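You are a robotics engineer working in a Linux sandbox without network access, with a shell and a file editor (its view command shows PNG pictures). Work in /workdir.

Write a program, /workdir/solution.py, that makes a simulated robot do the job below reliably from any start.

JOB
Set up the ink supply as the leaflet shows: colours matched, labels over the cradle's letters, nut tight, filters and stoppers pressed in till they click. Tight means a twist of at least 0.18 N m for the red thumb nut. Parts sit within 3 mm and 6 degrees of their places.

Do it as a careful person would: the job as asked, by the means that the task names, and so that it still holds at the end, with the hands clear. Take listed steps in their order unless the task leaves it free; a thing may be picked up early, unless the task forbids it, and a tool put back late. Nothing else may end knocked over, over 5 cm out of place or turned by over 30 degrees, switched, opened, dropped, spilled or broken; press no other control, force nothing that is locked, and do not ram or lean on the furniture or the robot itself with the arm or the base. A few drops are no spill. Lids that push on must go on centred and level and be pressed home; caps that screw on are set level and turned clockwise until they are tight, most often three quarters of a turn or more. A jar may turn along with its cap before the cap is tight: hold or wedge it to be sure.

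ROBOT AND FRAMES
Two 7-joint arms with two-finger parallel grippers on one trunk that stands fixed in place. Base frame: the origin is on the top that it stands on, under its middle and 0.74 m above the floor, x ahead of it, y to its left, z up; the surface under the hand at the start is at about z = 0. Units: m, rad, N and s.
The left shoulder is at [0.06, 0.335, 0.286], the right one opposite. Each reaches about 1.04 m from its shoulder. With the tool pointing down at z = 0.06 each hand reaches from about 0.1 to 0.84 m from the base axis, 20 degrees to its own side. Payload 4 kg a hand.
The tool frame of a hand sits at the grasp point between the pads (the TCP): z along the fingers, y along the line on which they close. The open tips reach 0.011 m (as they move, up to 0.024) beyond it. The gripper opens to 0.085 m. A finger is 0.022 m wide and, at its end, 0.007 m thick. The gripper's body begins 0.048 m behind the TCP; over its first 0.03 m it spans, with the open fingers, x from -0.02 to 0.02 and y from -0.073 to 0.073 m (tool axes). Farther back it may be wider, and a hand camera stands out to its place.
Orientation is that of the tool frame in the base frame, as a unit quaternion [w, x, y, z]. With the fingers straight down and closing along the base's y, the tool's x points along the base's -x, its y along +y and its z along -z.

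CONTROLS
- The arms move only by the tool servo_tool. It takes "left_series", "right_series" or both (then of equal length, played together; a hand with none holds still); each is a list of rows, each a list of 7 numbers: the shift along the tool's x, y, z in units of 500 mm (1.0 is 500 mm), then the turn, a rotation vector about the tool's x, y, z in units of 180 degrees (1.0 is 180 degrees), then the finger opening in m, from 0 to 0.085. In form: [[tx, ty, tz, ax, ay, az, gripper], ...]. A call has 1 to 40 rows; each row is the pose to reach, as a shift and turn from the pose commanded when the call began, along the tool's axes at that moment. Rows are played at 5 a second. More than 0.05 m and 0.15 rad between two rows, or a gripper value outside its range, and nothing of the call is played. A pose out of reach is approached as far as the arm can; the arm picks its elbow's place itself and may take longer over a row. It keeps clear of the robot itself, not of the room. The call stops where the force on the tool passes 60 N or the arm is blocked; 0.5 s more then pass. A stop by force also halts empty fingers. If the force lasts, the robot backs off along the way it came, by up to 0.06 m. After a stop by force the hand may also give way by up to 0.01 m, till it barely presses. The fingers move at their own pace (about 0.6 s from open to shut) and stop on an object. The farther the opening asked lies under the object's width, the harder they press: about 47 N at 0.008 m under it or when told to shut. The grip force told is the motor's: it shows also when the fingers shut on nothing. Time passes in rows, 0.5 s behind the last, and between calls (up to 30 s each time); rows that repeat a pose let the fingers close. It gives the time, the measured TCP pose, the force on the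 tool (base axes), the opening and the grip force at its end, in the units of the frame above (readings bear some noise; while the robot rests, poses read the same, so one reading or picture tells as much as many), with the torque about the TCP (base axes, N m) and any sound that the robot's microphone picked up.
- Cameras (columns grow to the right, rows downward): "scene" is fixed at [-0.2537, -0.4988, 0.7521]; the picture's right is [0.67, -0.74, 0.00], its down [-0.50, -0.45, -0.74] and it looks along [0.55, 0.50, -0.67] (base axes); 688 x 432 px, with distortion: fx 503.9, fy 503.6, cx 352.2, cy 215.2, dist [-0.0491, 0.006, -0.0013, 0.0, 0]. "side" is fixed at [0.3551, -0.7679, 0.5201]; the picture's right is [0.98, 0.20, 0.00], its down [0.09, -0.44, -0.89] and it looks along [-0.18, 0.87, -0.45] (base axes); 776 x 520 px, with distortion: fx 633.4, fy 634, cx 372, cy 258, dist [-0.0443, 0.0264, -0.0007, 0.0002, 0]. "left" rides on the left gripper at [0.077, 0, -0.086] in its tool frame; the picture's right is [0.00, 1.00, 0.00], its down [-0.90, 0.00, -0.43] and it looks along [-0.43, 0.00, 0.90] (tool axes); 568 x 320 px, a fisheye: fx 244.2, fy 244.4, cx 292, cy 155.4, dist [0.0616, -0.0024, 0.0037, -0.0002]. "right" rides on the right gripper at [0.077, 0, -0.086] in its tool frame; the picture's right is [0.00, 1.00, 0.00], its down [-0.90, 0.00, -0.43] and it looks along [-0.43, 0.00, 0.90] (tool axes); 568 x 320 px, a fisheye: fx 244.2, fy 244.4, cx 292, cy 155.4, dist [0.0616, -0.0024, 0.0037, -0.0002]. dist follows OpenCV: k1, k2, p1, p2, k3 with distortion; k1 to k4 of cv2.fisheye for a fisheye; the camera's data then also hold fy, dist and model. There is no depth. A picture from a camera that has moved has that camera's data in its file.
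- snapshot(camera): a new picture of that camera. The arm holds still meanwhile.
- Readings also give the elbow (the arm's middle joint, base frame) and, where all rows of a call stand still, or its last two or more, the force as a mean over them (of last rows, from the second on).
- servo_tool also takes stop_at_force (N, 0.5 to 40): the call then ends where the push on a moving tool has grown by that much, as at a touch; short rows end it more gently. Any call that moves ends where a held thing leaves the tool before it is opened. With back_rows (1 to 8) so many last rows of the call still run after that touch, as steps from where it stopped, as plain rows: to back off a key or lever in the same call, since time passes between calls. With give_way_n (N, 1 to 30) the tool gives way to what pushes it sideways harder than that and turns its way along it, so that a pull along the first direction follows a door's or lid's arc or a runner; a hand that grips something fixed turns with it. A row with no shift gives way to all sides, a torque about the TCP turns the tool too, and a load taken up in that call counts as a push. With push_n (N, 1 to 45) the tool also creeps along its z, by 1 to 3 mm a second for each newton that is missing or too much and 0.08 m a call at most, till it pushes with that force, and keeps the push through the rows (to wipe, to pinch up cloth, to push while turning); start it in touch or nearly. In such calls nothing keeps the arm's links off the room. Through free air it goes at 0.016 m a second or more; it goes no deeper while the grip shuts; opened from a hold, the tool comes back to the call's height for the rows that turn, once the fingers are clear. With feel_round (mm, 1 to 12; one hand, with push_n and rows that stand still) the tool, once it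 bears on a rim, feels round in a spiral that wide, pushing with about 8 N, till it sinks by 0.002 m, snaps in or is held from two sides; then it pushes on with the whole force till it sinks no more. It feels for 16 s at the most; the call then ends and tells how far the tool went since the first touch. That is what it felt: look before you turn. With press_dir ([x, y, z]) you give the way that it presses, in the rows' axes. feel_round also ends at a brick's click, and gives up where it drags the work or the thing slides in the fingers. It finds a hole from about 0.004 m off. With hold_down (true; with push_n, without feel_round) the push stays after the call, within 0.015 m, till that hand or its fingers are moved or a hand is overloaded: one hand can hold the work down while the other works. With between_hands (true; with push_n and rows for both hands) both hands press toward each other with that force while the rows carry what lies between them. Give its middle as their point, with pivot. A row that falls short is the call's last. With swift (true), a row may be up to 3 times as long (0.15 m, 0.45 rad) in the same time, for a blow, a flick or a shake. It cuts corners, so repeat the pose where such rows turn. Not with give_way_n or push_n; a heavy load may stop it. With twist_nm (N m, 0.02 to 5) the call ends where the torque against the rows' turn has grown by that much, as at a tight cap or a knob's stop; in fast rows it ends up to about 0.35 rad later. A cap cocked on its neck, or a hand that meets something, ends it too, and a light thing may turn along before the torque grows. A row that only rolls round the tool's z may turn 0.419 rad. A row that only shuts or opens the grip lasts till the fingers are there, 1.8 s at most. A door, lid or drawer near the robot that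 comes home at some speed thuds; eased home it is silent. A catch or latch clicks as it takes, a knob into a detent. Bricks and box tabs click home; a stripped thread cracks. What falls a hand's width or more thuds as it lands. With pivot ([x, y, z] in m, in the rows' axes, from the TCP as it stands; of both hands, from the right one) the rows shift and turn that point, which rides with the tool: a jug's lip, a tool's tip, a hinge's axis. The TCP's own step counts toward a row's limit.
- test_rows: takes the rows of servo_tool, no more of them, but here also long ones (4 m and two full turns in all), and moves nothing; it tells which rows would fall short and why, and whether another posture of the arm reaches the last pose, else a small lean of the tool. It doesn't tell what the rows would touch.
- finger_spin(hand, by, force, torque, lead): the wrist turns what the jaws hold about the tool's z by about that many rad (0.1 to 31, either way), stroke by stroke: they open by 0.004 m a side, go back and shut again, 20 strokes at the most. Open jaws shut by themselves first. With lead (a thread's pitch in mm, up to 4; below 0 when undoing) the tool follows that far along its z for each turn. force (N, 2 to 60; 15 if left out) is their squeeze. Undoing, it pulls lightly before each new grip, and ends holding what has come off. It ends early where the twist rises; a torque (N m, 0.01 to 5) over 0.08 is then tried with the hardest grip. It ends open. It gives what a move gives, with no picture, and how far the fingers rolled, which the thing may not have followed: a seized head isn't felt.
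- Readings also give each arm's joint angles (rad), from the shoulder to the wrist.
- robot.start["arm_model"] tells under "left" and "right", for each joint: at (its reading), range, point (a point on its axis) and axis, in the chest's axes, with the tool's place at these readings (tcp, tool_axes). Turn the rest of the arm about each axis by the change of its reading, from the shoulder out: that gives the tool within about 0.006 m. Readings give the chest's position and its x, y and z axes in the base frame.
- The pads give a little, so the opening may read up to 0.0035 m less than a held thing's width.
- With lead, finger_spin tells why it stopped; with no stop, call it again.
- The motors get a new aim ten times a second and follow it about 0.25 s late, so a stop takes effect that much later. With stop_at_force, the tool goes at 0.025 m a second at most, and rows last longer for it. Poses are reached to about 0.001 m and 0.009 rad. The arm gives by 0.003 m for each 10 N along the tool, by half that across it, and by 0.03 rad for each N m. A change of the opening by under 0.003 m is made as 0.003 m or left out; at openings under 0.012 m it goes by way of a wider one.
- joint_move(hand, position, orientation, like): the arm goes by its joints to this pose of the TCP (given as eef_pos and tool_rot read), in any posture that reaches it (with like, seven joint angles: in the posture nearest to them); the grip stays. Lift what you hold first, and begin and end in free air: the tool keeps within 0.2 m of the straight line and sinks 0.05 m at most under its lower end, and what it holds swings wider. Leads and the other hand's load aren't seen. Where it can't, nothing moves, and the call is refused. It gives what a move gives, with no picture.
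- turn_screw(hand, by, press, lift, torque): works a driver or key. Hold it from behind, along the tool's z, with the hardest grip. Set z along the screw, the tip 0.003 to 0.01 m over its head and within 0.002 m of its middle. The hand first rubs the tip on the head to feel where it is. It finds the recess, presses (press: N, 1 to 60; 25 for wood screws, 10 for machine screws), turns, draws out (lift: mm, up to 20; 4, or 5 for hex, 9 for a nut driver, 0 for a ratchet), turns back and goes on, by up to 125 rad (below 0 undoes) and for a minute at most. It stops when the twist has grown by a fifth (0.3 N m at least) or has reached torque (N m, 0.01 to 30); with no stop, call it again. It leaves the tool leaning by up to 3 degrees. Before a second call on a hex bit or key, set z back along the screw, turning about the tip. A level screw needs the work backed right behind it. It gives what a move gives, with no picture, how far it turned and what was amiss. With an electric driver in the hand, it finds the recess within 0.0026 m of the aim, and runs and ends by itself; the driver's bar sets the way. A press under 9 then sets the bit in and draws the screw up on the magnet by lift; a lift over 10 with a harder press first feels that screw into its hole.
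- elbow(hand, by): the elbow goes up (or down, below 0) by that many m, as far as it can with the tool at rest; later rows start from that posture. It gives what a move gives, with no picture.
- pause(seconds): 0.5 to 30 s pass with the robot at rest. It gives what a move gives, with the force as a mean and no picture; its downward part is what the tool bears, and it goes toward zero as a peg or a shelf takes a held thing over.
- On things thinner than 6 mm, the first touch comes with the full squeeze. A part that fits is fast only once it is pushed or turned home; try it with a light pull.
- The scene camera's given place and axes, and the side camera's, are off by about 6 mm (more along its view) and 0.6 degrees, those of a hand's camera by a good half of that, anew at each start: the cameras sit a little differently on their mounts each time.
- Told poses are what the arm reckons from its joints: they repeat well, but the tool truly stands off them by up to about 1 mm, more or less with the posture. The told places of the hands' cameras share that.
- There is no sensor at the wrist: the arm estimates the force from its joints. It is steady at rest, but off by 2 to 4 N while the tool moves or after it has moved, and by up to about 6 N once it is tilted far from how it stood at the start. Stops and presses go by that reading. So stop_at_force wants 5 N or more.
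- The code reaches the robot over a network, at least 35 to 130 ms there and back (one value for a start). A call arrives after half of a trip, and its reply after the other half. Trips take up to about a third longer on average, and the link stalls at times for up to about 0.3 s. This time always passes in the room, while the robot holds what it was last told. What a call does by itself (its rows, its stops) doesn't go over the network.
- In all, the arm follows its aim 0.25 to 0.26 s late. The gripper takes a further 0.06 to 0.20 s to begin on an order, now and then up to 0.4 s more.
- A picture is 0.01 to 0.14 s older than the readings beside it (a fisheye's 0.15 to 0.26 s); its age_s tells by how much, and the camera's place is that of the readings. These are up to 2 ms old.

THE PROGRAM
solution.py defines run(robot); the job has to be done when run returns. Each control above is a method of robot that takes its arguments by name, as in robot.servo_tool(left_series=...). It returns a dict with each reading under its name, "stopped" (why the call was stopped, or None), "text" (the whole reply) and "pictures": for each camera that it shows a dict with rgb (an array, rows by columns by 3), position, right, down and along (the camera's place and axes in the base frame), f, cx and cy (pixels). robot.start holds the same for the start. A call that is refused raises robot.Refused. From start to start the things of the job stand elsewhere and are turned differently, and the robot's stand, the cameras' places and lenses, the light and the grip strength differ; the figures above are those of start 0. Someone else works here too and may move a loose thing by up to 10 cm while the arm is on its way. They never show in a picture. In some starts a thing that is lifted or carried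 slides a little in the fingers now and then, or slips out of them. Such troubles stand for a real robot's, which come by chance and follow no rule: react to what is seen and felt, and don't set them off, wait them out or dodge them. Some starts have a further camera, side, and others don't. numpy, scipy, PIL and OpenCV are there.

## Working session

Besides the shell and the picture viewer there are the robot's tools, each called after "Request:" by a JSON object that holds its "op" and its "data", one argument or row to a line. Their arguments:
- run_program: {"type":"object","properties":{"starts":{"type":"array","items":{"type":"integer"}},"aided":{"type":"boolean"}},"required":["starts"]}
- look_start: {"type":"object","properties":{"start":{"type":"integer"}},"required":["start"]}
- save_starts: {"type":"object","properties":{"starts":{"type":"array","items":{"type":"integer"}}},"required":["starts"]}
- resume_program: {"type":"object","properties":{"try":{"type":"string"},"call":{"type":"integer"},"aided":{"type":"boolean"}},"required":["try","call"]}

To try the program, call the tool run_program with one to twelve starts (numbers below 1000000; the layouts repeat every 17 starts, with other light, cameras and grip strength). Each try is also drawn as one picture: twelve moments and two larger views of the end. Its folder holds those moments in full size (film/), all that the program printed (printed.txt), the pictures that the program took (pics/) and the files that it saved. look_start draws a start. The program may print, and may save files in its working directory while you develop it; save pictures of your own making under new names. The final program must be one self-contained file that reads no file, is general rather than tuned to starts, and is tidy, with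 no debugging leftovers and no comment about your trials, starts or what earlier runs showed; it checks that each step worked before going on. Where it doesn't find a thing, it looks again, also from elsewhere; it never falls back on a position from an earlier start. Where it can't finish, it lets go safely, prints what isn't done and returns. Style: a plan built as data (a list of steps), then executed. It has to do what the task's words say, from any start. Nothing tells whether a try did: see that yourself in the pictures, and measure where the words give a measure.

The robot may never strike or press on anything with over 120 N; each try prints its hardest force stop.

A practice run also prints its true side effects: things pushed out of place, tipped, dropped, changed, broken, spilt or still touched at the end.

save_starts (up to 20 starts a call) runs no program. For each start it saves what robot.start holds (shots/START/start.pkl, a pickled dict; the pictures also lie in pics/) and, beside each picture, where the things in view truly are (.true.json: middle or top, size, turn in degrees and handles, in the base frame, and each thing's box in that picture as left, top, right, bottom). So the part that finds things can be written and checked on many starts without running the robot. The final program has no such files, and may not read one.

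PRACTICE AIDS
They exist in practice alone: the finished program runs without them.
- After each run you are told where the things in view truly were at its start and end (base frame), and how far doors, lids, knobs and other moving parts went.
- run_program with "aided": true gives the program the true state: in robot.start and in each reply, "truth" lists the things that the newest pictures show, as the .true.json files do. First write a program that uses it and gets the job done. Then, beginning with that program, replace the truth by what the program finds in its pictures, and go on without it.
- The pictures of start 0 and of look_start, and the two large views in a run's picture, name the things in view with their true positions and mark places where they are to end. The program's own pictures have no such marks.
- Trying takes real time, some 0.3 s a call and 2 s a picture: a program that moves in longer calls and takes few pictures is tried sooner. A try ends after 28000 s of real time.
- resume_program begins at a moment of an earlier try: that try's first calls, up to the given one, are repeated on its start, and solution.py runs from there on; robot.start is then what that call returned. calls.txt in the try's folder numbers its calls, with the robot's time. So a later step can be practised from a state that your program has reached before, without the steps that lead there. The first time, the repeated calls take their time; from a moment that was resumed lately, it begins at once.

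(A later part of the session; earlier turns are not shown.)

```bash
cd /workdir; cat src/c_vision.py
```

```text
# ---------------------------------------------------------------- seeing

class Lens:
    """What is learnt about one hand camera: how it sits on its mount, and its colour cast."""

    def __init__(self):
        self.error = np.zeros(6)
        self.gains = None

    @property
    def correction(self):
        return Pose(turn(self.error[3:]), self.error[:3])


class View:
    """One picture of a hand camera."""

    def __init__(self, picture, lens, opening):
        self.lens, self.likenesses = lens, {}
        axes = np.array([picture["right"], picture["down"], picture["along"]]).T
        self.told = Pose(Rotation.from_matrix(axes).as_matrix(), picture["position"])
        self.tool = self.told @ CAMERA_MOUNT.inv()
        self.focal = np.array([picture["f"], picture["fy"]])
        self.centre = np.array([picture["cx"], picture["cy"]])
        self.bend = np.r_[np.asarray(picture["dist"])[3::-1], 1]
        pads, links = finger_solids(opening)
        self.fingers = (pads.grown(0.8 * MM) + (links + PALM).grown(2.5 * MM)).placed(self.tool)
        self.smooth = cv2.GaussianBlur(np.asarray(picture["rgb"], np.float32), (0, 0), 0.7)
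        rough = np.linalg.norm(self.smooth[:, 1:] - self.smooth[:, :-1], axis=2)
        self.grain = float(np.median(rough[:, 100:-100]))
        lit = cv2.blur(self.smooth.max(2), (5, 5)) > 12
        rows, columns = np.indices(lit.shape)
        radius = np.hypot(columns - self.centre[0], rows - self.centre[1])
        self.inside = radius < np.percentile(radius[lit], 99.9) - 8

    @property
    def camera(self):
        return self.told @ self.lens.correction

    def project(self, points):
        c = self.camera.inv()(points)
        r = np.hypot(c[..., 0], c[..., 1]) + 1e-12
        theta = np.minimum(np.arctan2(r, c[..., 2]), 1.6)
        scale = theta * np.polyval(self.bend, theta ** 2) / r
        return c[..., :2] * scale[..., None] * self.focal + self.centre

    def slopes(self, points, normals):
        """Pixels that each point moves along its normal for a metre along each base axis."""
        uv = self.project(points)
        return np.stack([((self.project(points + 1e-5 * a) - uv) * normals).sum(-1) / 1e-5 for a in (X, Y, Z)], -1)

    def pixel_size(self, point):
        return np.linalg.norm(point - self.camera.p) / self.focal[0]

    def sample(self, image, uv):
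        uv = np.asarray(uv, np.float32).reshape(-1, np.shape(uv)[-2], 2)
        return cv2.remap(image.astype(np.float32, copy=False), uv[..., 0], uv[..., 1], cv2.INTER_LINEAR)

    def sees(self, points, screens=None):
        uv = self.project(points)
        size = np.array(self.inside.shape[::-1])
        pixel = np.clip(uv, 0, size - 1).astype(int)
        framed = ((uv > 4) & (uv < size - 5)).all(-1) & self.inside[pixel[:, 1], pixel[:, 0]]
        solids = self.fingers if screens is None else self.fingers + screens
        return framed & ~solids.hide(self.camera.p, points)

    def shadow(self, solids):
        """The pixels that the solids cover."""
        mask, camera = np.zeros(self.inside.shape, np.uint8), self.camera
        for points in solids.skins(0.02, faces=False):
            rays = unit((points - camera.p) @ camera.R)
            rays = rays[rays[:, 2] > 0.05]
            if len(rays) > 2:
                corners = rays[cv2.convexHull(np.float32(rays[:, :2] / rays[:, 2:]), returnPoints=False)[:, 0]]
                outline = np.linspace(corners, np.roll(corners, -1, 0), 8, axis=1).reshape(-1, 3)
                cv2.fillPoly(mask, [np.round(self.project(camera(outline))).astype(np.int32)], 1)
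        return mask > 0

    @cached_property
    def clear(self):
        return self.inside & ~self.shadow(self.fingers)

    @property
    def balanced(self):
        """Colours with the cast taken out, judged by the grey things that fill most of a wide view."""
        if self.lens.gains is None:
            pixels = self.smooth[self.clear]
            pixels = pixels[pixels.mean(1) > np.median(pixels.mean(1))]
            cast = np.median(pixels / pixels.mean(1, keepdims=True), axis=0)
            self.lens.gains = (1 / cast).astype(np.float32)
        return self.smooth * self.lens.gains

    def likeness(self, colour, size=0.0):
        """For each pixel, from 0 to 1, how much it looks like a thing of this colour and at most this size."""
        key = colour if colour in HUES else (colour, size)
        if key not in self.likenesses:
            self.likenesses[key] = np.round(255.0 * self._likeness(colour, size)).astype(np.uint8)
        return self.likenesses[key] / np.float32(255)

    def _likeness(self, colour, size):
        balanced = self.balanced
        hue, vivid, bright = cv2.split(cv2.cvtColor(balanced, cv2.COLOR_RGB2HSV))
        if colour in HUES:
            middle, spread, low, high = HUES[colour]
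            return (np.abs((hue - middle + 180) % 360 - 180) < spread) & (vivid > low) & (vivid <= high) & (bright > 28)
        kernel = np.ones((int(size * self.focal[0] / max(self.told.p[2] - 0.02, 0.08)) | 1,) * 2, np.uint8)
        lighter = cv2.morphologyEx(np.log(balanced[..., 2] + 8), cv2.MORPH_TOPHAT, kernel)
        white = np.clip((lighter - 0.15) / 0.3, 0, 1) * np.clip((0.32 - vivid) / 0.12, 0, 1)
        if colour == "white":
            return white
        if colour == "cream":       # a little warmer than the greys, far less so than the board
            red, green, blue = cv2.split(np.log(cv2.GaussianBlur(balanced, (0, 0), 0.6) + 2))
            warmth, tint = red - blue, 2 * green - red - blue
            pale = np.clip((0.26 - warmth) / 0.08, 0, 1) * np.clip((0.14 - np.abs(tint - 0.02)) / 0.05, 0, 1)
            warm = np.clip((warmth - 0.025) / 0.025, 0, 1) * (bright > 45)
            return np.maximum(cv2.morphologyEx(warm * pale, cv2.MORPH_OPEN, np.ones((3, 3))), warm * white)
        darker = cv2.morphologyEx(np.log(bright + 8), cv2.MORPH_BLACKHAT, kernel)
        black = np.clip((darker - 0.2 - 0.7 * vivid) / 0.3, 0, 1) * np.clip((0.47 - vivid) / 0.12, 0, 1)
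        return np.maximum(black, 0.3 * white)       # black shines

    def plan_view(self, image, z, xs, ys, veil=False):
        """The image laid flat on the level z, rows along x and columns along y; and where that is valid."""
        uv = self.project(np.stack(np.meshgrid(xs, ys, [z], indexing="ij"), -1)[:, :, 0])
        return self.sample(image, uv), self.sample(self.clear & ~np.asarray(veil), uv) > 0.99


# hue and its spread in degrees, least and most saturation
HUES = {"cyan": (197, 16, 0.42, 1), "magenta": (332, 20, 0.33, 1), "yellow": (52, 10, 0.55, 1),
        "red": (2, 12, 0.48, 1), "brown": (27, 16, 0.2, 0.62)}


def find_edges(view, shape, pose, screens, reach):
    """For each visible edge point of the shape, the nearest colour step across it in the picture."""
    eye = pose.inv()(view.camera.p)
    points, tangents = shape.edges(eye)
    own = shape.core.hide(eye, points + unit(eye - points) * 0.3 * MM)
    keep = ~own & view.sees(pose(points), screens)
    points, tangents = pose(points[keep]), tangents[keep] @ pose.R.T
    if not len(points):
        return points, np.zeros((0, 2)), np.zeros(0), np.zeros(0)
    uv = view.project(points)
    along = unit(view.project(points + 1e-4 * tangents) - uv)
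    normals = along[:, ::-1] * [-1, 1]
    steps = np.arange(-reach - 1, reach + 1.01, 0.5)
    line = uv[:, None] + steps[:, None] * normals[:, None]
    profile = sum(view.sample(view.smooth, line + k * along[:, None]) for k in (-0.9, 0, 0.9)) / 3
    rise, steps = np.linalg.norm(profile[:, 2:] - profile[:, :-2], axis=2), steps[1:-1]
    left, here, right = rise[:, :-2], rise[:, 1:-1], rise[:, 2:]
    merit = np.sqrt(here) * np.exp(-(steps[1:-1] / reach) ** 2) * ((here >= left) & (here >= right))
    best = np.arange(len(uv)), merit.argmax(1)
    bend = np.minimum(left[best] - 2 * here[best] + right[best], -1e-6)
    offsets = steps[1:-1][best[1]] + np.clip(0.25 * (left[best] - right[best]) / bend, -0.5, 0.5)
    strength = np.clip((here[best] - 1.5 * view.grain - 0.5) / (8 + 2 * view.grain), 0, 1) * (merit[best] > 0)
    return points, normals, offsets, strength


@dataclass
class Fit:
    pose: Pose
    support: float      # share of the visible edges that the pictures bear out
    count: int          # how many edge points were visible


def strongest(fits):
    return max(fits, key=lambda fit: fit.support)


def freedom(shift, tilt, axes=np.eye(3)):
    """How firmly a fit is tied to its first guess: leeway in mm and degrees along the given axes."""
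    leeway = np.r_[np.broadcast_to(shift, 3) * MM, np.broadcast_to(tilt, 3) * DEG]
    frame = np.kron(np.eye(2), axes)
    return frame @ np.diag(leeway ** -2.0) @ frame.T


def robust_step(rows, offsets, strength, scale, stiffness, drift):
    """Least squares with outliers played down, and a spring back to the first guess."""
    step = np.zeros(rows.shape[1])
    for width in (2 * scale, scale, scale, scale):
        weight = strength / (1 + ((offsets - rows @ step) / width) ** 2) ** 2 / 0.6 ** 2
        weighted = rows.T * weight
        step = np.linalg.solve(weighted @ rows + stiffness, weighted @ offsets - stiffness @ drift)
    return step


def refine(shape, guess, views, stiffness, screens=None, reaches=(5, 3.5, 2.5, 2, 2), start=None):
    """Move the shape until its edges lie on those in the pictures, which may show it a little large or small."""
    pose, stiffness = start or guess, block_diag(stiffness, (0.06 * MM) ** -2)
    for reach in reaches:
        rows, offsets, strengths = [], [], []
        for view in views:
            points, normals, offset, strength = find_edges(view, shape, pose, screens, reach)
            slope = view.slopes(points, normals)
            rows.append(np.c_[slope, np.cross(points - pose.p, slope), (unit(points - pose.p) * slope).sum(1)])
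            offsets.append(offset)
            strengths.append(strength)
        rows, offsets, strengths = map(np.concatenate, (rows, offsets, strengths))
        drift = np.r_[pose.p - guess.p, rotvec(pose.R @ guess.R.T), 0]
        step = robust_step(rows, offsets, strengths, 0.35 * reach, stiffness, drift)
        pose = pose.shifted(step[:3]).turned(step[3:6])
    borne_out = np.sqrt(strengths) * np.exp(-((offsets - rows @ step) / 0.8) ** 2)
    return Fit(pose, float(borne_out.sum() / (len(offsets) + 5)), len(offsets))


def refine_round(spread, rings, shape, guess, *how):
    """The fit from the guess; while it is weak, a clearly better one from rings of starts round it takes its place."""
    fit = refine(shape, guess, *how)
    for ring in range(1, rings + 1):
        if fit.support < 0.62 and fit.count > 60:
            others = [refine(shape, guess.shifted(ring * spread * spin(X)), *how) for spin in spins(6 * ring)]
            best = strongest(others)
            fit = best if best.support > 1.15 * fit.support else fit
    return fit


def calibrate(lens, views, things):
    """Find how the camera sits on its mount from views of things that stand still on the table.

    `things` lists (shape, pose, screens); the improved poses are returned.  The unknowns are the
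    mount's error, each thing's shift and turn, and the arm's own small error in each view."""
    stiffness = block_diag(freedom(3, 0.4), *[freedom((30, 30, 0.3), (0.03, 0.03, 5))] * len(things),
                           *[freedom(0.5, 0.07)] * len(views))
    state = np.r_[lens.error, np.zeros(len(stiffness) - 6)].reshape(-1, 6)
    rounds = [(3, 2, 12), (2, 2, 12), (2, 2, 5), (1, 2, 3), (0, 5, 2), (0, 3, 1), (0, 2, 0.7), (0, 2, 0.7)]
    for rings, reach, scale in rounds:
        rows, offsets, strengths = [], [], []
        for (k, (shape, pose, screens)), (v, view) in itertools.product(enumerate(things, 1), enumerate(views, 1)):
            lens.error = state[0] + state[-v]
            seen = pose = pose.shifted(state[k, :3]).turned(state[k, 3:])
            if rings:       # at first the views disagree widely, so each has to find the thing by itself
                seen = refine_round(6 * MM, rings, shape, pose, [view], freedom(8, (0.5, 0.5, 3)), screens,
                                    (8, 6, 4, 3, 2)).pose
            points, normals, offset, strength = find_edges(view, shape, seen, screens, reach)
            slope = view.slopes(points, normals)
            offset = offset + (slope * (points - (pose @ seen.inv())(points))).sum(1)
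            row = np.zeros((len(points), *state.shape))
            row[:, 0] = row[:, -v] = -np.c_[slope @ view.told.R, np.cross(points - view.camera.p, slope) @ view.told.R]
            row[:, k] = np.c_[slope, np.cross(points - pose.p, slope)]
            rows.append(row.reshape(len(points), state.size))
            offsets.append(offset)
            strengths.append(strength)
        step = robust_step(*map(np.concatenate, (rows, offsets, strengths)), scale, stiffness, state.ravel())
        state = state + step.reshape(-1, 6)
    lens.error = state[0]
    return [pose.shifted(s[:3]).turned(s[3:]) for (_, pose, _), s in zip(things, state[1:])]


def in_front(view, screens, point):
    """The pixels that are hidden by what stands nearer to the camera than the point."""
    eye = view.camera.p
    return view.shadow(screens.near(eye, np.linalg.norm(point - eye)).grown(1.5 * MM)) | ~view.clear


def silhouettes(shape, attitudes, point, slack, floors, evidence):
    """Poses near the point and on one of the floors, best first, whose silhouettes cover the most evidence.

    `evidence` pairs each view with an image that is above zero on the thing and below zero beside it."""
    skins = [skin[ConvexHull(skin).vertices] for skin in shape.solids.skins(1, faces=False)]
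    points, cuts = np.concatenate(skins), np.cumsum([len(skin) for skin in skins])[:-1]
    radius = np.linalg.norm(points, axis=1).max()
    step, turned = min(radius / 10, 0.003), points @ attitudes.transpose(0, 2, 1)
    across = np.arange(-slack, slack, step)
    shifts = np.stack(np.meshgrid(across, across, floors), -1).reshape(-1, 3)
    origins = np.c_[np.tile(point[:2], (len(turned), 1)), -turned[..., 2].min(1)]
    scores = np.zeros((len(turned), len(shifts)), np.float32)
    for view, image in evidence:
        size, centre = view.pixel_size(point), view.project(point)
        zoom = min(1.0, 22 * size / radius)
        half, leeway = int(1.3 * radius / size * zoom) + 1, int((1.5 * slack + 0.5 * radius) / size * zoom) + 1
        window = np.c_[zoom * np.eye(2), half + leeway - zoom * centre]
        patch = cv2.warpAffine(cv2.GaussianBlur(image, (0, 0), 0.4 / zoom), window, (2 * (half + leeway) + 1,) * 2)
        moved = view.project(shifts + point - shifts.mean(0)) - centre
        for score, corners, origin in zip(scores, turned, origins + shifts.mean(0)):
            middle, stencil = view.project(origin), np.zeros((2 * half + 1,) * 2, np.uint8)
            outline = np.round(16 * ((view.project(corners + origin) - middle) * zoom + half)).astype(np.int32)
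            for piece in np.split(outline, cuts):
                cv2.fillConvexPoly(stencil, cv2.convexHull(piece), 1, shift=4)
            match = cv2.matchTemplate(patch, stencil.astype(np.float32), cv2.TM_CCORR) * (size / zoom) ** 2
            score += view.sample(match, ((moved + middle - centre) * zoom + leeway).reshape(len(across), -1, 2)).ravel()
    return [Pose(attitudes[k], origins[k] + shifts[scores[k].argmax()]) for k in np.argsort(-scores.max(1))]


def coverage(shape, pose, evidence):
    """How well the silhouette parts the thing's colour from its surroundings: 1 at best, 0 by chance."""
    inner, outer = [], []
    for view, image in evidence:
        covered, ringed = (view.shadow(shape.solids.grown(by).placed(pose)) for by in (-0.3 * MM, 3.5 * MM))
        inner.append(image[covered & (image != 0)])
        outer.append(image[ringed & ~covered & (image != 0)])
    inner, outer = np.concatenate(inner), np.concatenate(outer)
    return float(inner.mean() - outer.mean()) if len(inner) > 10 and len(outer) > 10 else 0.0


def find_board(views):
    """The kit board: a brown oblong of known size with no brown round it."""
    cell = 0.005
    xs, ys = np.arange(-0.1, 0.9, cell), np.arange(-1.1, 1.1, cell)
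    flat = [view.plan_view(view.likeness("brown"), BOARD_TOP, xs, ys) for view in views]
    seen = sum(valid.astype(np.float32) for _, valid in flat)
    brown = (sum(image * valid for image, valid in flat) / np.maximum(seen, 1) - 0.35) * (seen > 0)
    inner, outer = (cv2.boxFilter(brown.astype(np.float32), -1, (int(0.62 / cell) + k, int(0.28 / cell) + k),
                                  normalize=False) for k in (0, 16))
    merit = 3 * inner - 2 * outer
    i, j = np.unravel_index(merit.argmax(), merit.shape)
    guesses = [upright((xs[i] + dx, ys[j] + dy, 0)) for dx, dy in itertools.product((0, 0.01, -0.01), repeat=2)]
    stiffness = freedom((20, 20, 0.1), (0.02, 0.02, 1))
    fit = strongest(refine(BOARD, guess, views, stiffness, TRUNK, (8, 6, 4, 3, 2, 2)) for guess in guesses)
    return fit if inner[i, j] > 0.15 * 0.62 * 0.28 / cell ** 2 and fit.support > 0.2 else None


def cradle_guesses(views, board):
    """Poses at which the empty cradle's top, light with four dark slots, matches the views."""
    cell = 0.002
    xs, ys = board.p[0] + np.arange(-0.32, 0.32, cell), board.p[1] + np.arange(-0.45, 0.45, cell)
    flat = [view.plan_view(np.log(view.balanced.min(2) + 10), BOARD_TOP + CRADLE_TOP * MM, xs, ys) for view in views]
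    grid = np.stack(np.meshgrid(*[np.arange(-54, 55) * cell / MM] * 2, indexing="ij"), -1)
    found = []
    for yaw in np.arange(0, 180, 4) * DEG:
        x, y = np.abs(np.moveaxis(grid @ turn(Z * yaw)[:2, :2], -1, 0))
        slots = (y < 24.7) & (np.minimum(np.abs(x - SLOT_X["yellow"]), np.abs(x - SLOT_X["black"])) < 15.7)
        top = (x < 98.5) & (y < 31.15) & ~slots
        rim = (x < 104) & (y < 36) & ~top & ~slots
        pattern = (top / top.sum() - 0.7 * slots / slots.sum() - 0.3 * rim / rim.sum()).astype(np.float32)
        merit = np.max([cv2.filter2D(image, -1, pattern)
                        - 5 * cv2.filter2D((~valid).astype(np.float32), -1, np.abs(pattern))
                        for image, valid in flat], 0)
        i, j = np.unravel_index(merit.argmax(), merit.shape)
        found.append((merit[i, j], upright((xs[i], ys[j], BOARD_TOP), yaw)))
    return [pose for _, pose in sorted(found, key=lambda item: -item[0])[:5]]


def letter_votes(cradle, views):
    """How much of the cradle's cyan, magenta and yellow squares shows where this pose has them."""
    votes = 0.0
    for view, colour in itertools.product(views, ("cyan", "magenta", "yellow")):
        square = [(SLOT_X[colour] + x, -31.3, z) for x in (-11, -6, 0, 6, 11) for z in (19, 24, 30, 36, 40)]
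        points = cradle(np.array(square) * MM)
        facing = -unit(view.camera.p - points[12]) @ cradle.R[:, 1] > 0.15
        votes += facing * (view.sample(view.likeness(colour), view.project(points))[0] * view.sees(points)).mean()
    return votes


def label_votes(tank, views, screens):
    """Above zero where the pictures show the label on the side where this pose has it, or none on the other."""
    votes = 0.0
    for view, side in itertools.product(views, (-1, 1)):
        label, plain = (tank(np.array([(x, 24.1 * side, z) for x in (-9.5, 9.5) for z in zs]) * MM)
                        for zs in ((0, 8, 16, 24, 32), (-7, -8, -11, -14)))
        facing = side * unit(view.camera.p - label[2]) @ tank.R[:, 1]
        seen = [view.sample(view.balanced, view.project(p))[0].min(1)[view.sees(p, screens)] for p in (label, plain)]
        if facing > 0.1 and min(map(len, seen)) >= 3:
            paler = np.log((np.median(seen[0]) + 8) / (np.median(seen[1]) + 8))
            votes -= side * min(3 * facing, 1) * np.clip((paler - 0.4) / 0.3, -1, 1)
    return votes


BOARD, CRADLE = board_shape(), cradle_shape()
```

```bash
cd /workdir; cat src/d_arm.py src/e_bench.py
```

```text
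# ---------------------------------------------------------------- the arms

OPEN = 0.085
DOWN = np.diag([-1.0, 1.0, -1.0])
LIMB_RADIUS = 0.06
TRUNK = (cylinder(0, 0, 70, (0, 80)) + box((-130, 90), (-40, 40), (70, 125))
         + beam((0, 0, 115), (-100, 0, 550), 60, 60, True)
         + cylinder(60, 335, 60, (0, 450)) + cylinder(60, -335, 60, (0, 450)))
NO_FOREARM = TRUNK.grown(4 * MM) + box((-600, -100), (-250, 250), (0, 900))     # nor does it reach round the back


def zyz(R):
    """Both ways of making up each turn from turns about z, y and z."""
    first, last = np.arctan2(R[:, 1, 2], R[:, 0, 2]), np.arctan2(R[:, 2, 1], -R[:, 2, 0])
    middle = np.arccos(np.clip(R[:, 2, 2], -1, 1))
    return np.c_[first, middle, last], np.c_[first + np.pi, -middle, last + np.pi]


def between(a, b, share):
    return Pose(a.R @ turn(share * rotvec(a.R.T @ b.R)), a.p + share * (b.p - a.p))


class Chain:
    """The joints of one arm."""

    def __init__(self, start, hand):
        model = start["arm_model"][hand]
        chest = Pose(np.array(start["chest axes"]).T, start["chest position"])
        self.at, self.limits = np.array(model["at"]), np.array(model["range"]).T
        self.points, self.axes = chest(model["point"]), unit(np.array(model["axis"]) @ chest.R.T)
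        self.tool = chest @ Pose(Rotation.from_matrix(np.array(model["tool_axes"]).T).as_matrix(), model["tcp"])
        points, axes, self.raised = self.place(np.zeros(7))
        self.signs = np.sign([axis @ (Z, Y)[j % 2] for j, axis in enumerate(axes)])
        self.shoulder = np.r_[points[0, :2], points[1, 2]]
        self.lengths = np.diff(np.r_[points[1::2, 2], self.raised.p[2]])

    def place(self, q):
        """The joints' places and axes and the tool's pose at these joint angles."""
        frame, points, axes = Pose(), [], []
        for point, axis, R in zip(self.points, self.axes, turn(self.axes * (q - self.at)[:, None])):
            points.append(frame(point))
            axes.append(frame.R @ axis)
            frame = frame @ Pose(R, point - R @ point)
        return np.array(points), np.array(axes), frame @ self.tool

    def postures(self, pose):
        """Joint angles, near enough for planning, that reach the pose with the elbow up; and their strain."""
        upper, fore, hand = self.lengths
        span = pose.p - hand * pose.R[:, 2] - self.shoulder
        reach, ahead = np.linalg.norm(span), unit(span)
        if not upper - fore + 0.05 < reach < upper + fore - 0.03:
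            return np.zeros((0, 7)), np.zeros(0)
        swivel = np.linspace(-0.9, 0.9, 19)
        lift = np.arccos((upper ** 2 + reach ** 2 - fore ** 2) / (2 * upper * reach))
        bend = np.arccos((reach ** 2 - upper ** 2 - fore ** 2) / (2 * upper * fore))
        side = unit(np.cross(Z, ahead))
        R = turn(swivel[:, None] * ahead) @ np.c_[np.cross(side, ahead), side, ahead] @ turn(-lift * Y)
        wrists = zyz((R @ turn(bend * Y)).transpose(0, 2, 1) @ pose.R @ self.raised.R.T)
        q = np.concatenate([np.c_[a, 0 * swivel + bend, b] for a in zyz(R) for b in wrists])
        q = (q * self.signs + np.pi) % (2 * np.pi) - np.pi
        slack = np.minimum(q - self.limits[0], self.limits[1] - q)
        slack[:, 5] = np.minimum(slack[:, 5], np.abs(q[:, 5]))
        forearms = self.shoulder + np.linspace(upper * R[:, :, 2], span, 5)
        room = np.tile(NO_FOREARM.distance(forearms).reshape(5, -1).min(0), 4) - LIMB_RADIUS
        strain = 1.5 * np.tile(swivel, 4) ** 2 + 12 * (np.maximum(0.5 - slack, 0) ** 2).sum(1) + 0.1 * q[:, 2] ** 2
        strain += 50 * np.maximum(0.04 - room, 0)
        strain += 4 * max(1.2 - bend, 0) ** 2 + 5 * (q[:, 5] < 0)       # bending the wrist over swings the hand wide
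        keep = (slack > (0.15, 0.15, 0.15, 0.045, 0.15, 0.15, 0.15)).all(1) & (room > 0.01)
        return q[keep], strain[keep]

    def follow(self, q, a, b):
        """The joint angles with which a straight move from a to b would end, or None if it cannot be made."""
        distance, turning = a.gap(b)
        for share in np.linspace(0, 1, 2 + int(max(distance / 0.05, turning / 0.15)))[1:]:
            options, strain = self.postures(between(a, b, share))
            jumps = np.linalg.norm(options - q, axis=1)
            if not len(options) or jumps.min() > 0.6:
                return None
            q = options[np.argmin(jumps + 0.1 * strain)]
        return q

    def stages(self, a, b):
        """The stops that cut a sweep from joint angles a to b into legs on which the tool goes nearly straight."""
        tools = np.array([self.place(q)[2].p for q in np.linspace(a, b, 9)])
        way, offsets = unit(tools[-1] - tools[0]), tools - tools[0]
        straying = np.linalg.norm(offsets - np.outer(offsets @ way, way), axis=1).max()
        if straying < 0.16 and min(tools[0, 2], tools[-1, 2]) - tools[:, 2].min() < 0.035:
            return []
        middle = (a + b) / 2
        return self.stages(a, middle) + [(self.place(middle)[2], middle)] + self.stages(middle, b)

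    def limbs(self, q):
        """Solids round the whole arm at these joint angles."""
        points, _, tool = self.place(q)
        corners = np.array([self.shoulder, points[3], points[5], tool.p]) / MM
        bones = sum((beam(a, b, 0, 0, True) for a, b in zip(corners, corners[1:])), Solids())
        return bones.grown([LIMB_RADIUS, LIMB_RADIUS, 0.03])


class Link:
    """The line to the robot, with its newest readings and the number of clicks heard so far."""

    def __init__(self, robot):
        self.robot, self.readings, self.clicks = robot, robot.start, 0

    def call(self, control, **arguments):
        try:
            self.readings = getattr(self.robot, control)(**arguments)
        except self.robot.Refused as refusal:
            raise Trouble(f"{control} was refused: {refusal}") from None
        self.clicks += any(word in (self.readings.get("heard") or "") for word in ("snap", "click"))
        return self.readings


class Arm:
    """One arm with its hand and camera."""

    def __init__(self, link, hand):
        self.link, self.hand = link, hand
        self.chain, self.lens = Chain(link.readings, hand), Lens()
        self.opening = OPEN
        self.load = None        # the part in the fingers
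        self.hold = None        # its pose in the tool frame
        self.grasp = None       # the grip in which it was taken

    def read(self, name):
        return np.array(self.link.readings[f"{self.hand}_{name}"])

    @property
    def pose(self):
        return Pose(Rotation.from_quat(np.roll(self.read("tool_rot"), -1)).as_matrix(), self.read("eef_pos"))

    @property
    def joints(self):
        return self.read("joint angles")

    @property
    def force(self):
        return self.read("ft_force")

    @property
    def width(self):
        return float(self.read("gripper_width"))

    @property
    def holds(self):
        """Whether the fingers stand as they would round their load."""
        return self.load is not None and -0.0055 - self.grasp.give < self.width - self.grasp.width < 0.003

    def check_hold(self):
        if not self.holds:
            raise Trouble(f"the {self.load.name} has slipped in the fingers")

    def body(self, opening):
        """The hand at this opening, unless it has a load."""
        return hand_body(self.width if self.load else opening, self.load, self.hold)

    @property
    def load_pose(self):
        return self.pose @ self.hold

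    def glide(self, target, opening=None, stride=0.04, rest=0, **options):
        """A straight move; `rest` adds rows that stand still at the end."""
        self.opening = self.opening if opening is None else float(np.clip(opening, 0, OPEN))
        move = self.pose.inv() @ target
        shift, turning = move.p, rotvec(move.R)
        count = int(np.clip(max(np.linalg.norm(shift) / stride, np.linalg.norm(turning) / 0.14), 0, 39 - rest)) + 1
        shares = np.minimum(np.arange(1, count + rest + 1) / count, 1)
        rows = [np.r_[share * shift / 0.5, share * turning / np.pi, self.opening].tolist() for share in shares]
        return self.link.call("servo_tool", **{f"{self.hand}_series": rows}, **options)

    def shift(self, by, **options):
        return self.glide(self.pose.shifted(by), **options)

    def grip(self, opening, rest=1):
        return self.glide(self.pose, opening, rest=rest)

    def sweep(self, target, posture):
        """A move by the joints, through free air."""
        quaternion = np.roll(Rotation.from_matrix(target.R).as_quat(), 1)
        return self.link.call("joint_move", hand=self.hand, position=target.p.tolist(),
                              orientation=quaternion.tolist(), like=posture.tolist())

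    def spin(self, by, torque):
        """Turn the nut, stroke by stroke; the fingers end open."""
        lead = float(np.sign(by)) * PITCH / MM
        reply = self.link.call("finger_spin", hand=self.hand, by=by, torque=torque, lead=lead)
        self.opening = min(self.width, OPEN)
        return reply

    def look(self):
        picture = self.link.robot.snapshot(camera=self.hand)["pictures"][self.hand]
        return View(picture, self.lens, min(self.width, OPEN))

# ---------------------------------------------------------------- what stands where

def attitudes(count, *tips):
    """Each of the turns (about x and y, in degrees) by which a part may be tipped, at so many headings."""
    tipped = Rotation.from_euler("xy", tips, degrees=True).as_matrix()
    return np.array([spin.R @ R for R in tipped for spin in spins(count)])


@dataclass(eq=False)
class Kind:
    """One sort of part.  Lengths are in metres along its own z, from its origin."""
    shape: Shape
    attitudes: np.ndarray   # how it may be found lying
    twins: list             # the moves that leave it looking nearly the same
    size: float             # a width that no straight-sided patch of it exceeds
    slack: float            # how far from its middle it may be spotted
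    foot: float             # its lower end
    depth: float            # how far it goes in, from the first touch to its seat
    proud: float            # how far short of its seat it may stop once it has found the way in
    radius: float = 0.0     # of the piece that the fingers take, if it is round
    half: float = 0.0       # half the length of that piece

    @property
    def round(self):
        return self.radius > 0

    def height(self, R):
        """How high its origin is over what it stands or lies flat on; a standing plug has its spigot in a hole."""
        if self.round:
            return self.half if abs(R[2, 2]) > 0.8 else self.radius
        return -(shape_body(self.shape).points @ R[2]).min()


HALF_TURN, OVERTURN = Pose(turn(np.pi * Z)), Pose(turn(np.pi * X))
PLUG_ATTITUDES = np.r_[attitudes(1, (0, 0), (0, 180)), attitudes(18, (0, 47), (0, 68), (0, 90), (0, 112), (0, 131))]
TANK_ATTITUDES = attitudes(24, (0, 0), (0, 30), (0, 60), (0, 90), (30, 0), (60, 0), (90, 0))
TANK = Kind(tank_shape(), TANK_ATTITUDES, [HALF_TURN], 0.1, 0.03,
            -42 * MM, (CRADLE_TOP - SLOT_FLOOR) * MM, 4 * MM)
BAR = Kind(bar_shape(), attitudes(60, (0, 0), (90, 0), (0, 15), (0, 32)),
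           [Pose(p=x * MM * X) for x in range(-42, 43, 6) if x], 0.03, 0.085, -5 * MM, 20 * MM, 9 * MM)
NUT_ATTITUDES = np.r_[attitudes(1, (0, 0), (0, 180)), attitudes(12, (0, 25), (0, 60), (0, 90), (0, 120), (0, 155))]
NUT = Kind(nut_shape(), NUT_ATTITUDES, [OVERTURN], 0.04, 0.012, -8 * MM, 10 * MM, 8.2 * MM, 13.7 * MM, 8 * MM)
FILTER = Kind(filter_shape(), PLUG_ATTITUDES, [OVERTURN], 0.026, 0.01, -12 * MM, 7 * MM, 4.5 * MM, 8 * MM, 5 * MM)
STOPPER = Kind(stopper_shape(), PLUG_ATTITUDES, [], 0.026, 0.01, -13 * MM, 7 * MM, 4.5 * MM, 7.1 * MM, 6 * MM)
PLUGS = (FILTER, STOPPER)


def lies(pose):
    return abs(pose.R[2, 2]) < 0.8


@dataclass(eq=False)
class Part:
    name: str
    kind: Kind
    colour: str
    seat: Pose              # where it belongs, in the frame of its base
    base: "Part" = None     # the tank that it goes into; None stands for the cradle
    pose: Pose = None       # where it was last seen; None while it is lost or carried
    offered: bool = False   # whether it has been brought to its seat yet
    fitted: bool = False

    @property
    def middle(self):
        points = shape_body(self.kind.shape).points
        return self.pose((points.max(0) + points.min(0)) / 2)


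def kit():
    """The parts in the order of the leaflet."""
    def at(x, y, z):
        return upright(np.array([x, y, z]) * MM)

    top = SLOT_FLOOR + TANK_HEIGHT
    tanks = [Part(f"{colour} tank", TANK, colour, at(SLOT_X[colour], 0, top - 42))
             for colour in ("black", "cyan", "yellow", "magenta")]
    clamp = [Part("clamp bar", BAR, "white", at(0, 0, top + 6)), Part("thumb nut", NUT, "red", at(0, 0, top + 19))]
    filters = [Part(f"filter of the {tank.name}", FILTER, "cream", at(0, PORT_Y, 59), tank) for tank in tanks]
    stoppers = [Part(f"{tank.colour} stopper", STOPPER, tank.colour, at(0, -PORT_Y, 60), tank) for tank in tanks]
    return tanks + clamp + filters + stoppers


class Body:
    """Solids together with points on them, so that gaps can be measured from either side."""

    def __init__(self, solids, points):
        self.solids, self.points = solids, points

    def __add__(self, other):
        return Body(self.solids + other.solids, np.r_[self.points, other.points])

    def placed(self, pose):
        return Body(self.solids.placed(pose), pose(self.points))

    def gap(self, other):
        """The least distance from a smaller body, as far as it is under a few centimetres."""
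        low, high = other.points.min(0) - 0.04, other.points.max(0) + 0.04
        points = self.points[((self.points > low) & (self.points < high)).all(1)]
        near = self.solids.near((low + high) / 2, np.linalg.norm(high - low) / 2)
        return min(near.distance(other.points).min(), other.solids.distance(points).min(initial=1))


def body(solids, step=0.008, faces=False):
    return Body(solids, solids.skin(step, faces))


@lru_cache(None)
def shape_body(shape):
    return body(shape.solids, 0.012)


@lru_cache(None)
def finger_body(opening_mm):
    pads, links = finger_solids(opening_mm * MM)
    return body(pads, 0.006) + body((links + PALM).grown(2 * MM), 0.02)


WRIST_BODY = body(WRIST.grown(8 * MM), 0.035, faces=True)
TABLE = box((-1000, 1500), (-1500, 1500), (-500, 0))
# What shares the table with the board, from the board's middle: two trays, the leaflet's stand, the walls.
NEIGHBOURS = (box((-155, 110), (384, 410), (0, 72)) + box((-155, 110), (410, 710), (0, 125))
              + box((-175, 95), (-790, -468), (0, 110))
              + box((145, 400), (-340, 340), (0, 10)) + beam((245, 0, -70), (460, 0, 225), 236, 680)
              + box((390, 600), (-1500, 1500), (0, 1500)) + box((-1000, 600), (-1200, -980), (0, 1500)))


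class Bench:
    """The kit on the table, as far as it has been seen."""

    def __init__(self):
        self.board = None
        self.cradle = None
        self.parts = kit()

    def things(self, but=None):
        """The shape and pose of everything of the kit that has been found."""
        found = [(BOARD, self.board), (CRADLE, self.cradle)]
        found += [(part.kind.shape, part.pose) for part in self.parts if part is not but]
        return [(shape, pose) for shape, pose in found if pose is not None]

    def room(self, visit=None):
        """What stands round the board.  Its bounds are generous, so they give way where a part is to be fetched."""
        if self.board is None:
            return TRUNK
        neighbours = NEIGHBOURS.placed(upright(self.board.p))
        if visit is not None:
            neighbours = neighbours.grown(-np.clip(0.03 - neighbours.distance([visit])[0], 0, 0.04))
        return TRUNK + neighbours[neighbours.half.min(1) > 0]

    def screens(self, but=None, cradle=True):
        """What may hide an edge from a camera."""
        solids = [shape.solids.placed(pose) for shape, pose in self.things(but)[1:] if cradle or shape is not CRADLE]
        return sum(solids, TRUNK)

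    def lookalikes(self, part):
        """The other parts of the same colour, as far as they have been found."""
        others = [other for other in self.parts if other is not part and other.colour == part.colour and other.pose]
        return sum((other.kind.shape.solids.placed(other.pose) for other in others), Solids()).grown(1.5 * MM)

    def obstacles(self, but=None, visit=None):
        fixed = Body(TABLE + self.room(visit), TRUNK.skin(0.03, faces=False))
        return sum((shape_body(shape).placed(pose) for shape, pose in self.things(but)), fixed)

    def base_of(self, part):
        return self.cradle if part.base is None else part.base.pose

    def place_of(self, part):
        """Where the part belongs now."""
        return self.base_of(part) @ part.seat

    def sits(self, part, proud):
        """Whether the part is seen in its seat, the right way round and at most so far short of home."""
        off = self.place_of(part).inv() @ part.pose
        axes = np.abs(np.diag(off.R)) if part.kind in (BAR, FILTER) else np.diag(off.R)
        straight = axes[2] > np.cos(0.22) if part.kind.round else axes.min() > np.cos(0.25 if part.kind is BAR else 0.1)
        return straight and np.linalg.norm(off.p[:2]) < 3.5 * MM and -4 * MM < off.p[2] < proud

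    def move_cradle(self, pose):
        """Note the cradle's new place on the board; what is fitted to it goes along."""
        pose = upright((*pose.p[:2], BOARD_TOP), pose.yaw)
        for part in self.parts:
            if part.fitted:
                part.pose = pose @ self.cradle.inv() @ part.pose
        self.cradle = pose

    def levels(self, part, point):
        """The heights of the surfaces on which the part may rest if it is at or next to this point."""
        solids = BOARD.solids.placed(self.board) + self.screens(part)
        solids = solids.under((*point[:2], max(point[2], 0) + 0.012), 0.03)
        well_on_board = (np.abs(self.board.inv()(point)) < BOARD.solids.half[0] - 0.025)[:2].all()
        heights = np.unique(np.r_[[] if well_on_board else 0, solids.tops].round(4))
        return heights[heights >= min(point[2] - part.kind.size, heights.max())]
```

```bash
cd /workdir; cat src/f_pilot.py
```

```text
# ---------------------------------------------------------------- moving about

CRUISE = 0.165      # the hand and its load cross the table no lower than this
# Directions in which the camera of an upright hand sees past the fingers.
SIGHTS = unit([(0.1, -0.5, -1), (0.1, 0.5, -1), (0, 0, -1), (0.62, 0, -1), (0.45, -0.45, -1), (0.45, 0.45, -1)])


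def hand_body(opening, load=None, hold=None):
    hand = finger_body(int(round(opening / MM))) + WRIST_BODY
    return hand if load is None else hand + shape_body(load.kind.shape).placed(hold)


def raised(pose, hand, extra=0.0):
    """The pose lifted straight up to where the hand may cross the table."""
    return pose.shifted(Z * (max(CRUISE - pose(hand.points)[:, 2].min(), 0) + extra))


def eye_pose(target, distance, heading, pitch, aside):
    """The tool pose whose camera looks at the target, pitched from straight down toward the heading.

    The target shows `aside` rad from the picture's middle, away from the fingers."""
    sight = turn(Z * heading) @ turn(-pitch * Y)
    lean = np.arcsin(-CAMERA_MOUNT.R[0, 2]) - aside
    R = sight @ turn(lean * Y) @ DOWN
    return Pose(R, target + distance * sight[:, 2] - R @ CAMERA_MOUNT.p)


class Pilot:
    """Takes the hands from place to place, one at a time, clear of everything known."""

    def __init__(self, robot, bench):
        self.link, self.bench = Link(robot), bench
        self.arms = [Arm(self.link, hand) for hand in HANDS]
        self.crew = list(self.arms)     # the arms that can reach the work
        self.active = None
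        self.snags = []                 # (arm, pose) of aims that were not reached

    @property
    def carrier(self):
        """The arm that holds a part, if any."""
        return next((arm for arm in self.arms if arm.load), None)

    def other(self, arm):
        return self.arms[arm is self.arms[0]]

    def park_pose(self, arm):
        side = np.sign(arm.chain.shoulder[1])
        return Pose(turn(-Z * side * 2.6) @ DOWN, (0.2, side * 0.72, 0.3))

    def ease(self, arm, pose, hand, before):
        """How awkward it is to come down on this pose from the joint angles `before`, and the angles there."""
        q, strain = arm.chain.postures(pose)
        snags = sum(other is arm and np.less(pose.gap(snag), (0.03, 0.15)).all() for other, snag in self.snags)
        costs = strain + 0.15 * np.abs(q - before).max(1, initial=0) + 2 * snags
        for k in np.argsort(costs)[:3]:
            if arm.chain.follow(q[k], pose, raised(pose, hand)) is not None:
                return costs[k], q[k]
        return np.inf, before

    def engage(self, arm):
        """Put the other arm aside before this one works."""
        if self.active is not arm:
            self.park(self.other(arm))
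            self.active = arm

    def park(self, arm):
        if arm.pose.gap(self.park_pose(arm))[0] > 0.02:
            self._travel(arm, self.park_pose(arm))

    def travel(self, arm, target, opening=None, onward=None):
        """Bring the tool to a pose in free air, in a posture from which it can go on to `onward`."""
        self.engage(arm)
        with self.noting_snag(arm, onward or target):
            self._travel(arm, target, opening, onward)

    @contextmanager
    def noting_snag(self, arm, pose):
        """Make the pose less welcome from now on if the work there goes wrong, other than by a dropped load."""
        try:
            yield
        except Trouble:
            if arm.holds or not arm.load:
                self.snags.append((arm, pose))
            raise

    def _travel(self, arm, target, opening=None, onward=None):
        opening, other = arm.opening if opening is None else opening, self.other(arm)
        obstacles = self.bench.obstacles(arm.load, min(target.p, arm.pose.p, key=lambda p: p[2]))
        obstacles += body(other.chain.limbs(other.joints), 0.1)
        if not self._straight(arm, target, onward or target, arm.body(arm.width) + arm.body(opening), obstacles):
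            start, route = self._route(arm, target, onward or target, arm.body(opening), obstacles)
            if start.gap(arm.pose)[0] > 0.004:
                self._expect(arm, arm.glide(start), start)
            if opening < arm.opening - 0.01:
                arm.grip(opening)
            for end, last in route:
                for pose, posture in arm.chain.stages(arm.joints, last) + [(end, last)]:
                    self._sweep(arm, pose, posture)
        self._expect(arm, arm.glide(target, opening, rest=3), target)

    def _sweep(self, arm, pose, posture):
        """A move by the joints, made in halves if it is refused as a whole."""
        try:
            reply = arm.sweep(pose, posture)
        except Trouble:
            if np.abs(posture - arm.joints).max() < 0.3:
                raise
            middle = (posture + arm.joints) / 2
            self._sweep(arm, arm.chain.place(middle)[2], middle)
            return self._sweep(arm, pose, posture)
        self._expect(arm, reply, pose)

    @staticmethod
    def _expect(arm, reply, pose):
        distance, turning = arm.pose.gap(pose)
        if reply["stopped"] or distance > 0.008 or turning > 0.06:
            raise Trouble(f"the {arm.hand} hand fell short of its aim ({reply['stopped'] or 'out of reach'})")
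        if arm.load:
            arm.check_hold()

    def _straight(self, arm, target, onward, hand, obstacles):
        """Whether a short straight move will do."""
        if np.greater(arm.pose.gap(target), (0.35, 1.1)).any():
            return False
        q = arm.chain.follow(arm.joints, arm.pose, target)
        if q is None or arm.chain.follow(q, target, onward) is None:
            return False
        return self._glide_is_clear(arm.pose, target, hand, obstacles)

    @staticmethod
    def _glide_is_clear(a, b, hand, obstacles):
        shares = np.linspace(0, 1, 3 + int(np.dot(a.gap(b), (1 / 0.015, 1 / 0.1))))
        gaps = [obstacles.gap(hand.placed(between(a, b, share))) for share in shares]
        return min(gaps) >= min(0.015, gaps[0] - 0.001, max(gaps[-1] - 0.001, 0))

    def _route(self, arm, target, onward, hand, obstacles):
        """Where to rise to, and the moves by the joints that lead from there to above the target."""
        @lru_cache(None)
        def places_over(pose):
            """Straight up; or else, beside something tall, slanting away from it."""
            heights = [raised(pose, hand, extra) for extra in (0, 0.06, 0.14)]
            if obstacles.gap(hand.placed(heights[0])) < 0.015:
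                slants = [heights[0].shifted(0.08 * spin(X)) for spin in spins(8)]
                slants = [high for high in slants if self._glide_is_clear(pose, high, hand, obstacles)]
                heights = sorted(slants, key=lambda high: -obstacles.gap(hand.placed(high)))[:3] + heights
            return heights + [between(pose, raised(pose, hand), 0.6), pose]

        def lifts(pose, q, origin):
            """The places over the pose that can be reached straight from the origin."""
            heights = places_over(pose)
            tops = [q if high.gap(origin)[0] < 0.004 else arm.chain.follow(q, origin, high) for high in heights]
            return [(rank, high, top) for rank, (high, top) in enumerate(zip(heights, tops)) if top is not None]

        postures, strain = arm.chain.postures(onward)
        costs = strain + 0.15 * np.abs(postures - arm.joints).max(1, initial=0)
        ways = [(costs[k] + 0.2 * (rank + other_rank), start, first, end, last)
                for rank, start, first in lifts(arm.pose, arm.joints, arm.pose)
                for k in np.argsort(costs)[:9:2] for other_rank, end, last in lifts(target, postures[k], onward)]
        ways.sort(key=lambda way: way[0])
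        for detour in (False, True):
            for _, start, first, end, last in ways[:12 if detour else 40]:
                for stops in self._waypoints(arm, first, last) if detour else [[]]:
                    route = stops + [(end, last)]
                    legs = zip([first] + [q for _, q in route], [q for _, q in route])
                    if all(self._sweep_is_clear(arm.chain, a, b, hand, obstacles) for a, b in legs):
                        return start, route
        raise Trouble(f"no clear way for the {arm.hand} arm")

    @staticmethod
    def _waypoints(arm, first, last):
        """Single stops high over the table, those on the shortest detours first."""
        side, stops = np.sign(arm.chain.shoulder[1]), []
        for y, spin in itertools.product((-0.1, 0.15, 0.4), spins(6)):
            pose = Pose(spin.R @ DOWN, (0.33, side * y, 0.36))
            postures, strain = arm.chain.postures(pose)
            for q in postures[np.argsort(strain)[:1]]:
                stops.append((np.abs(q - first).max() + np.abs(q - last).max(), pose, q))
        return [[stop[1:]] for stop in sorted(stops, key=lambda stop: stop[0])[:6]]

    @staticmethod
    def _sweep_is_clear(chain, a, b, hand, obstacles):
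        def room(joints, _, tool):
            forearm = obstacles.solids.distance(np.linspace(joints[3], joints[5], 5)).min() - LIMB_RADIUS
            return min(obstacles.gap(hand.placed(tool)), forearm)

        placed = [chain.place(q) for q in np.linspace(a, b, 3 + int(np.abs(b - a).max() / 0.08))]
        needed = np.clip(min(room(*placed[0]), room(*placed[-1])) - 0.003, 0.004, 0.025)
        return all(room(*place) >= needed for place in placed)

    def watch(self, target, distances, but=None, wish=lambda sights: 0):
        """Two pictures of a point from directions well apart, taken with the hand upright where that is easiest.

        `wish` gives a further cost for the directions of sight."""
        hand, obstacles, screens = hand_body(OPEN), self.bench.obstacles(), self.bench.screens(but)
        options = []
        for arm, distance, spin in itertools.product(self.crew, distances, spins(12)):
            R, sights = spin.R @ DOWN, spin(SIGHTS)
            poses = [Pose(R, target - distance * sight - R @ CAMERA_MOUNT.p) for sight in sights]
            costs = [self.ease(arm, pose, hand, arm.joints)[0] + 3 * screens.hide(pose(CAMERA_MOUNT.p), [target])[0]
                     for pose in poses]
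            for picks in map(list, itertools.combinations(range(len(poses)), 2)):
                narrow = max(1 - angle(*sights[picks]), 0)
                cost = max(costs[k] for k in picks) + 2.5 * narrow + wish(sights[picks]) + 15 * distance
                options.append((cost + 0.8 * (arm is not self.active), arm, [poses[k] for k in picks]))
        is_free = lru_cache(None)(lambda pose: obstacles.gap(hand.placed(pose)) > 0.02)
        for cost, arm, poses in sorted(options, key=lambda option: option[0]):
            if cost < np.inf and all(map(is_free, poses)):
                poses.sort(key=lambda pose: pose.gap(arm.pose)[0])
                return [self.look_from(arm, pose, poses[-1]) for pose in poses]
        views = []
        for heading in (0, 180, 120, 240, 60, 300):
            ways = [(heading + aside, pitch) for pitch in (25, 45, 60) for aside in (0, 20, -20)]
            views += self.gaze(target, distances[1], ways, screens=screens) if len(views) < 3 else []
        if len(views) < 2:
            raise Trouble("no place from which to look")
        return views

    def gaze(self, target, distance, ways, arms=None, aside=0.18, screens=None):
        """A list with one picture centred on the target, by the easiest (heading, pitch); empty if none can be had."""
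        arms = [self.carrier] if self.carrier else arms or self.crew
        obstacles, screens, options = self.bench.obstacles(), screens or Solids(), []
        for arm, (rank, (heading, pitch)) in itertools.product(arms, enumerate(ways)):
            hand, pose = arm.body(OPEN), eye_pose(target, distance, heading * DEG, pitch * DEG, aside)
            if obstacles.gap(hand.placed(pose)) > 0.012 and not screens.hide(pose(CAMERA_MOUNT.p), [target])[0]:
                cost = self.ease(arm, pose, hand, arm.joints)[0] + 0.5 * rank + 0.8 * (arm is not self.active)
                if cost < np.inf:
                    options.append((cost, arm, pose))
        for _, arm, pose in sorted(options, key=lambda option: option[0])[:3]:
            with suppress(Trouble):
                return [self.look_from(arm, pose)]
        return []

    def look_from(self, arm, pose, onward=None):
        self.travel(arm, pose, None if arm.load else OPEN, onward)
        view = arm.look()
        if arm.load:
            view.fingers += arm.load.kind.shape.solids.grown(3 * MM).placed(arm.load_pose)
        return view
```

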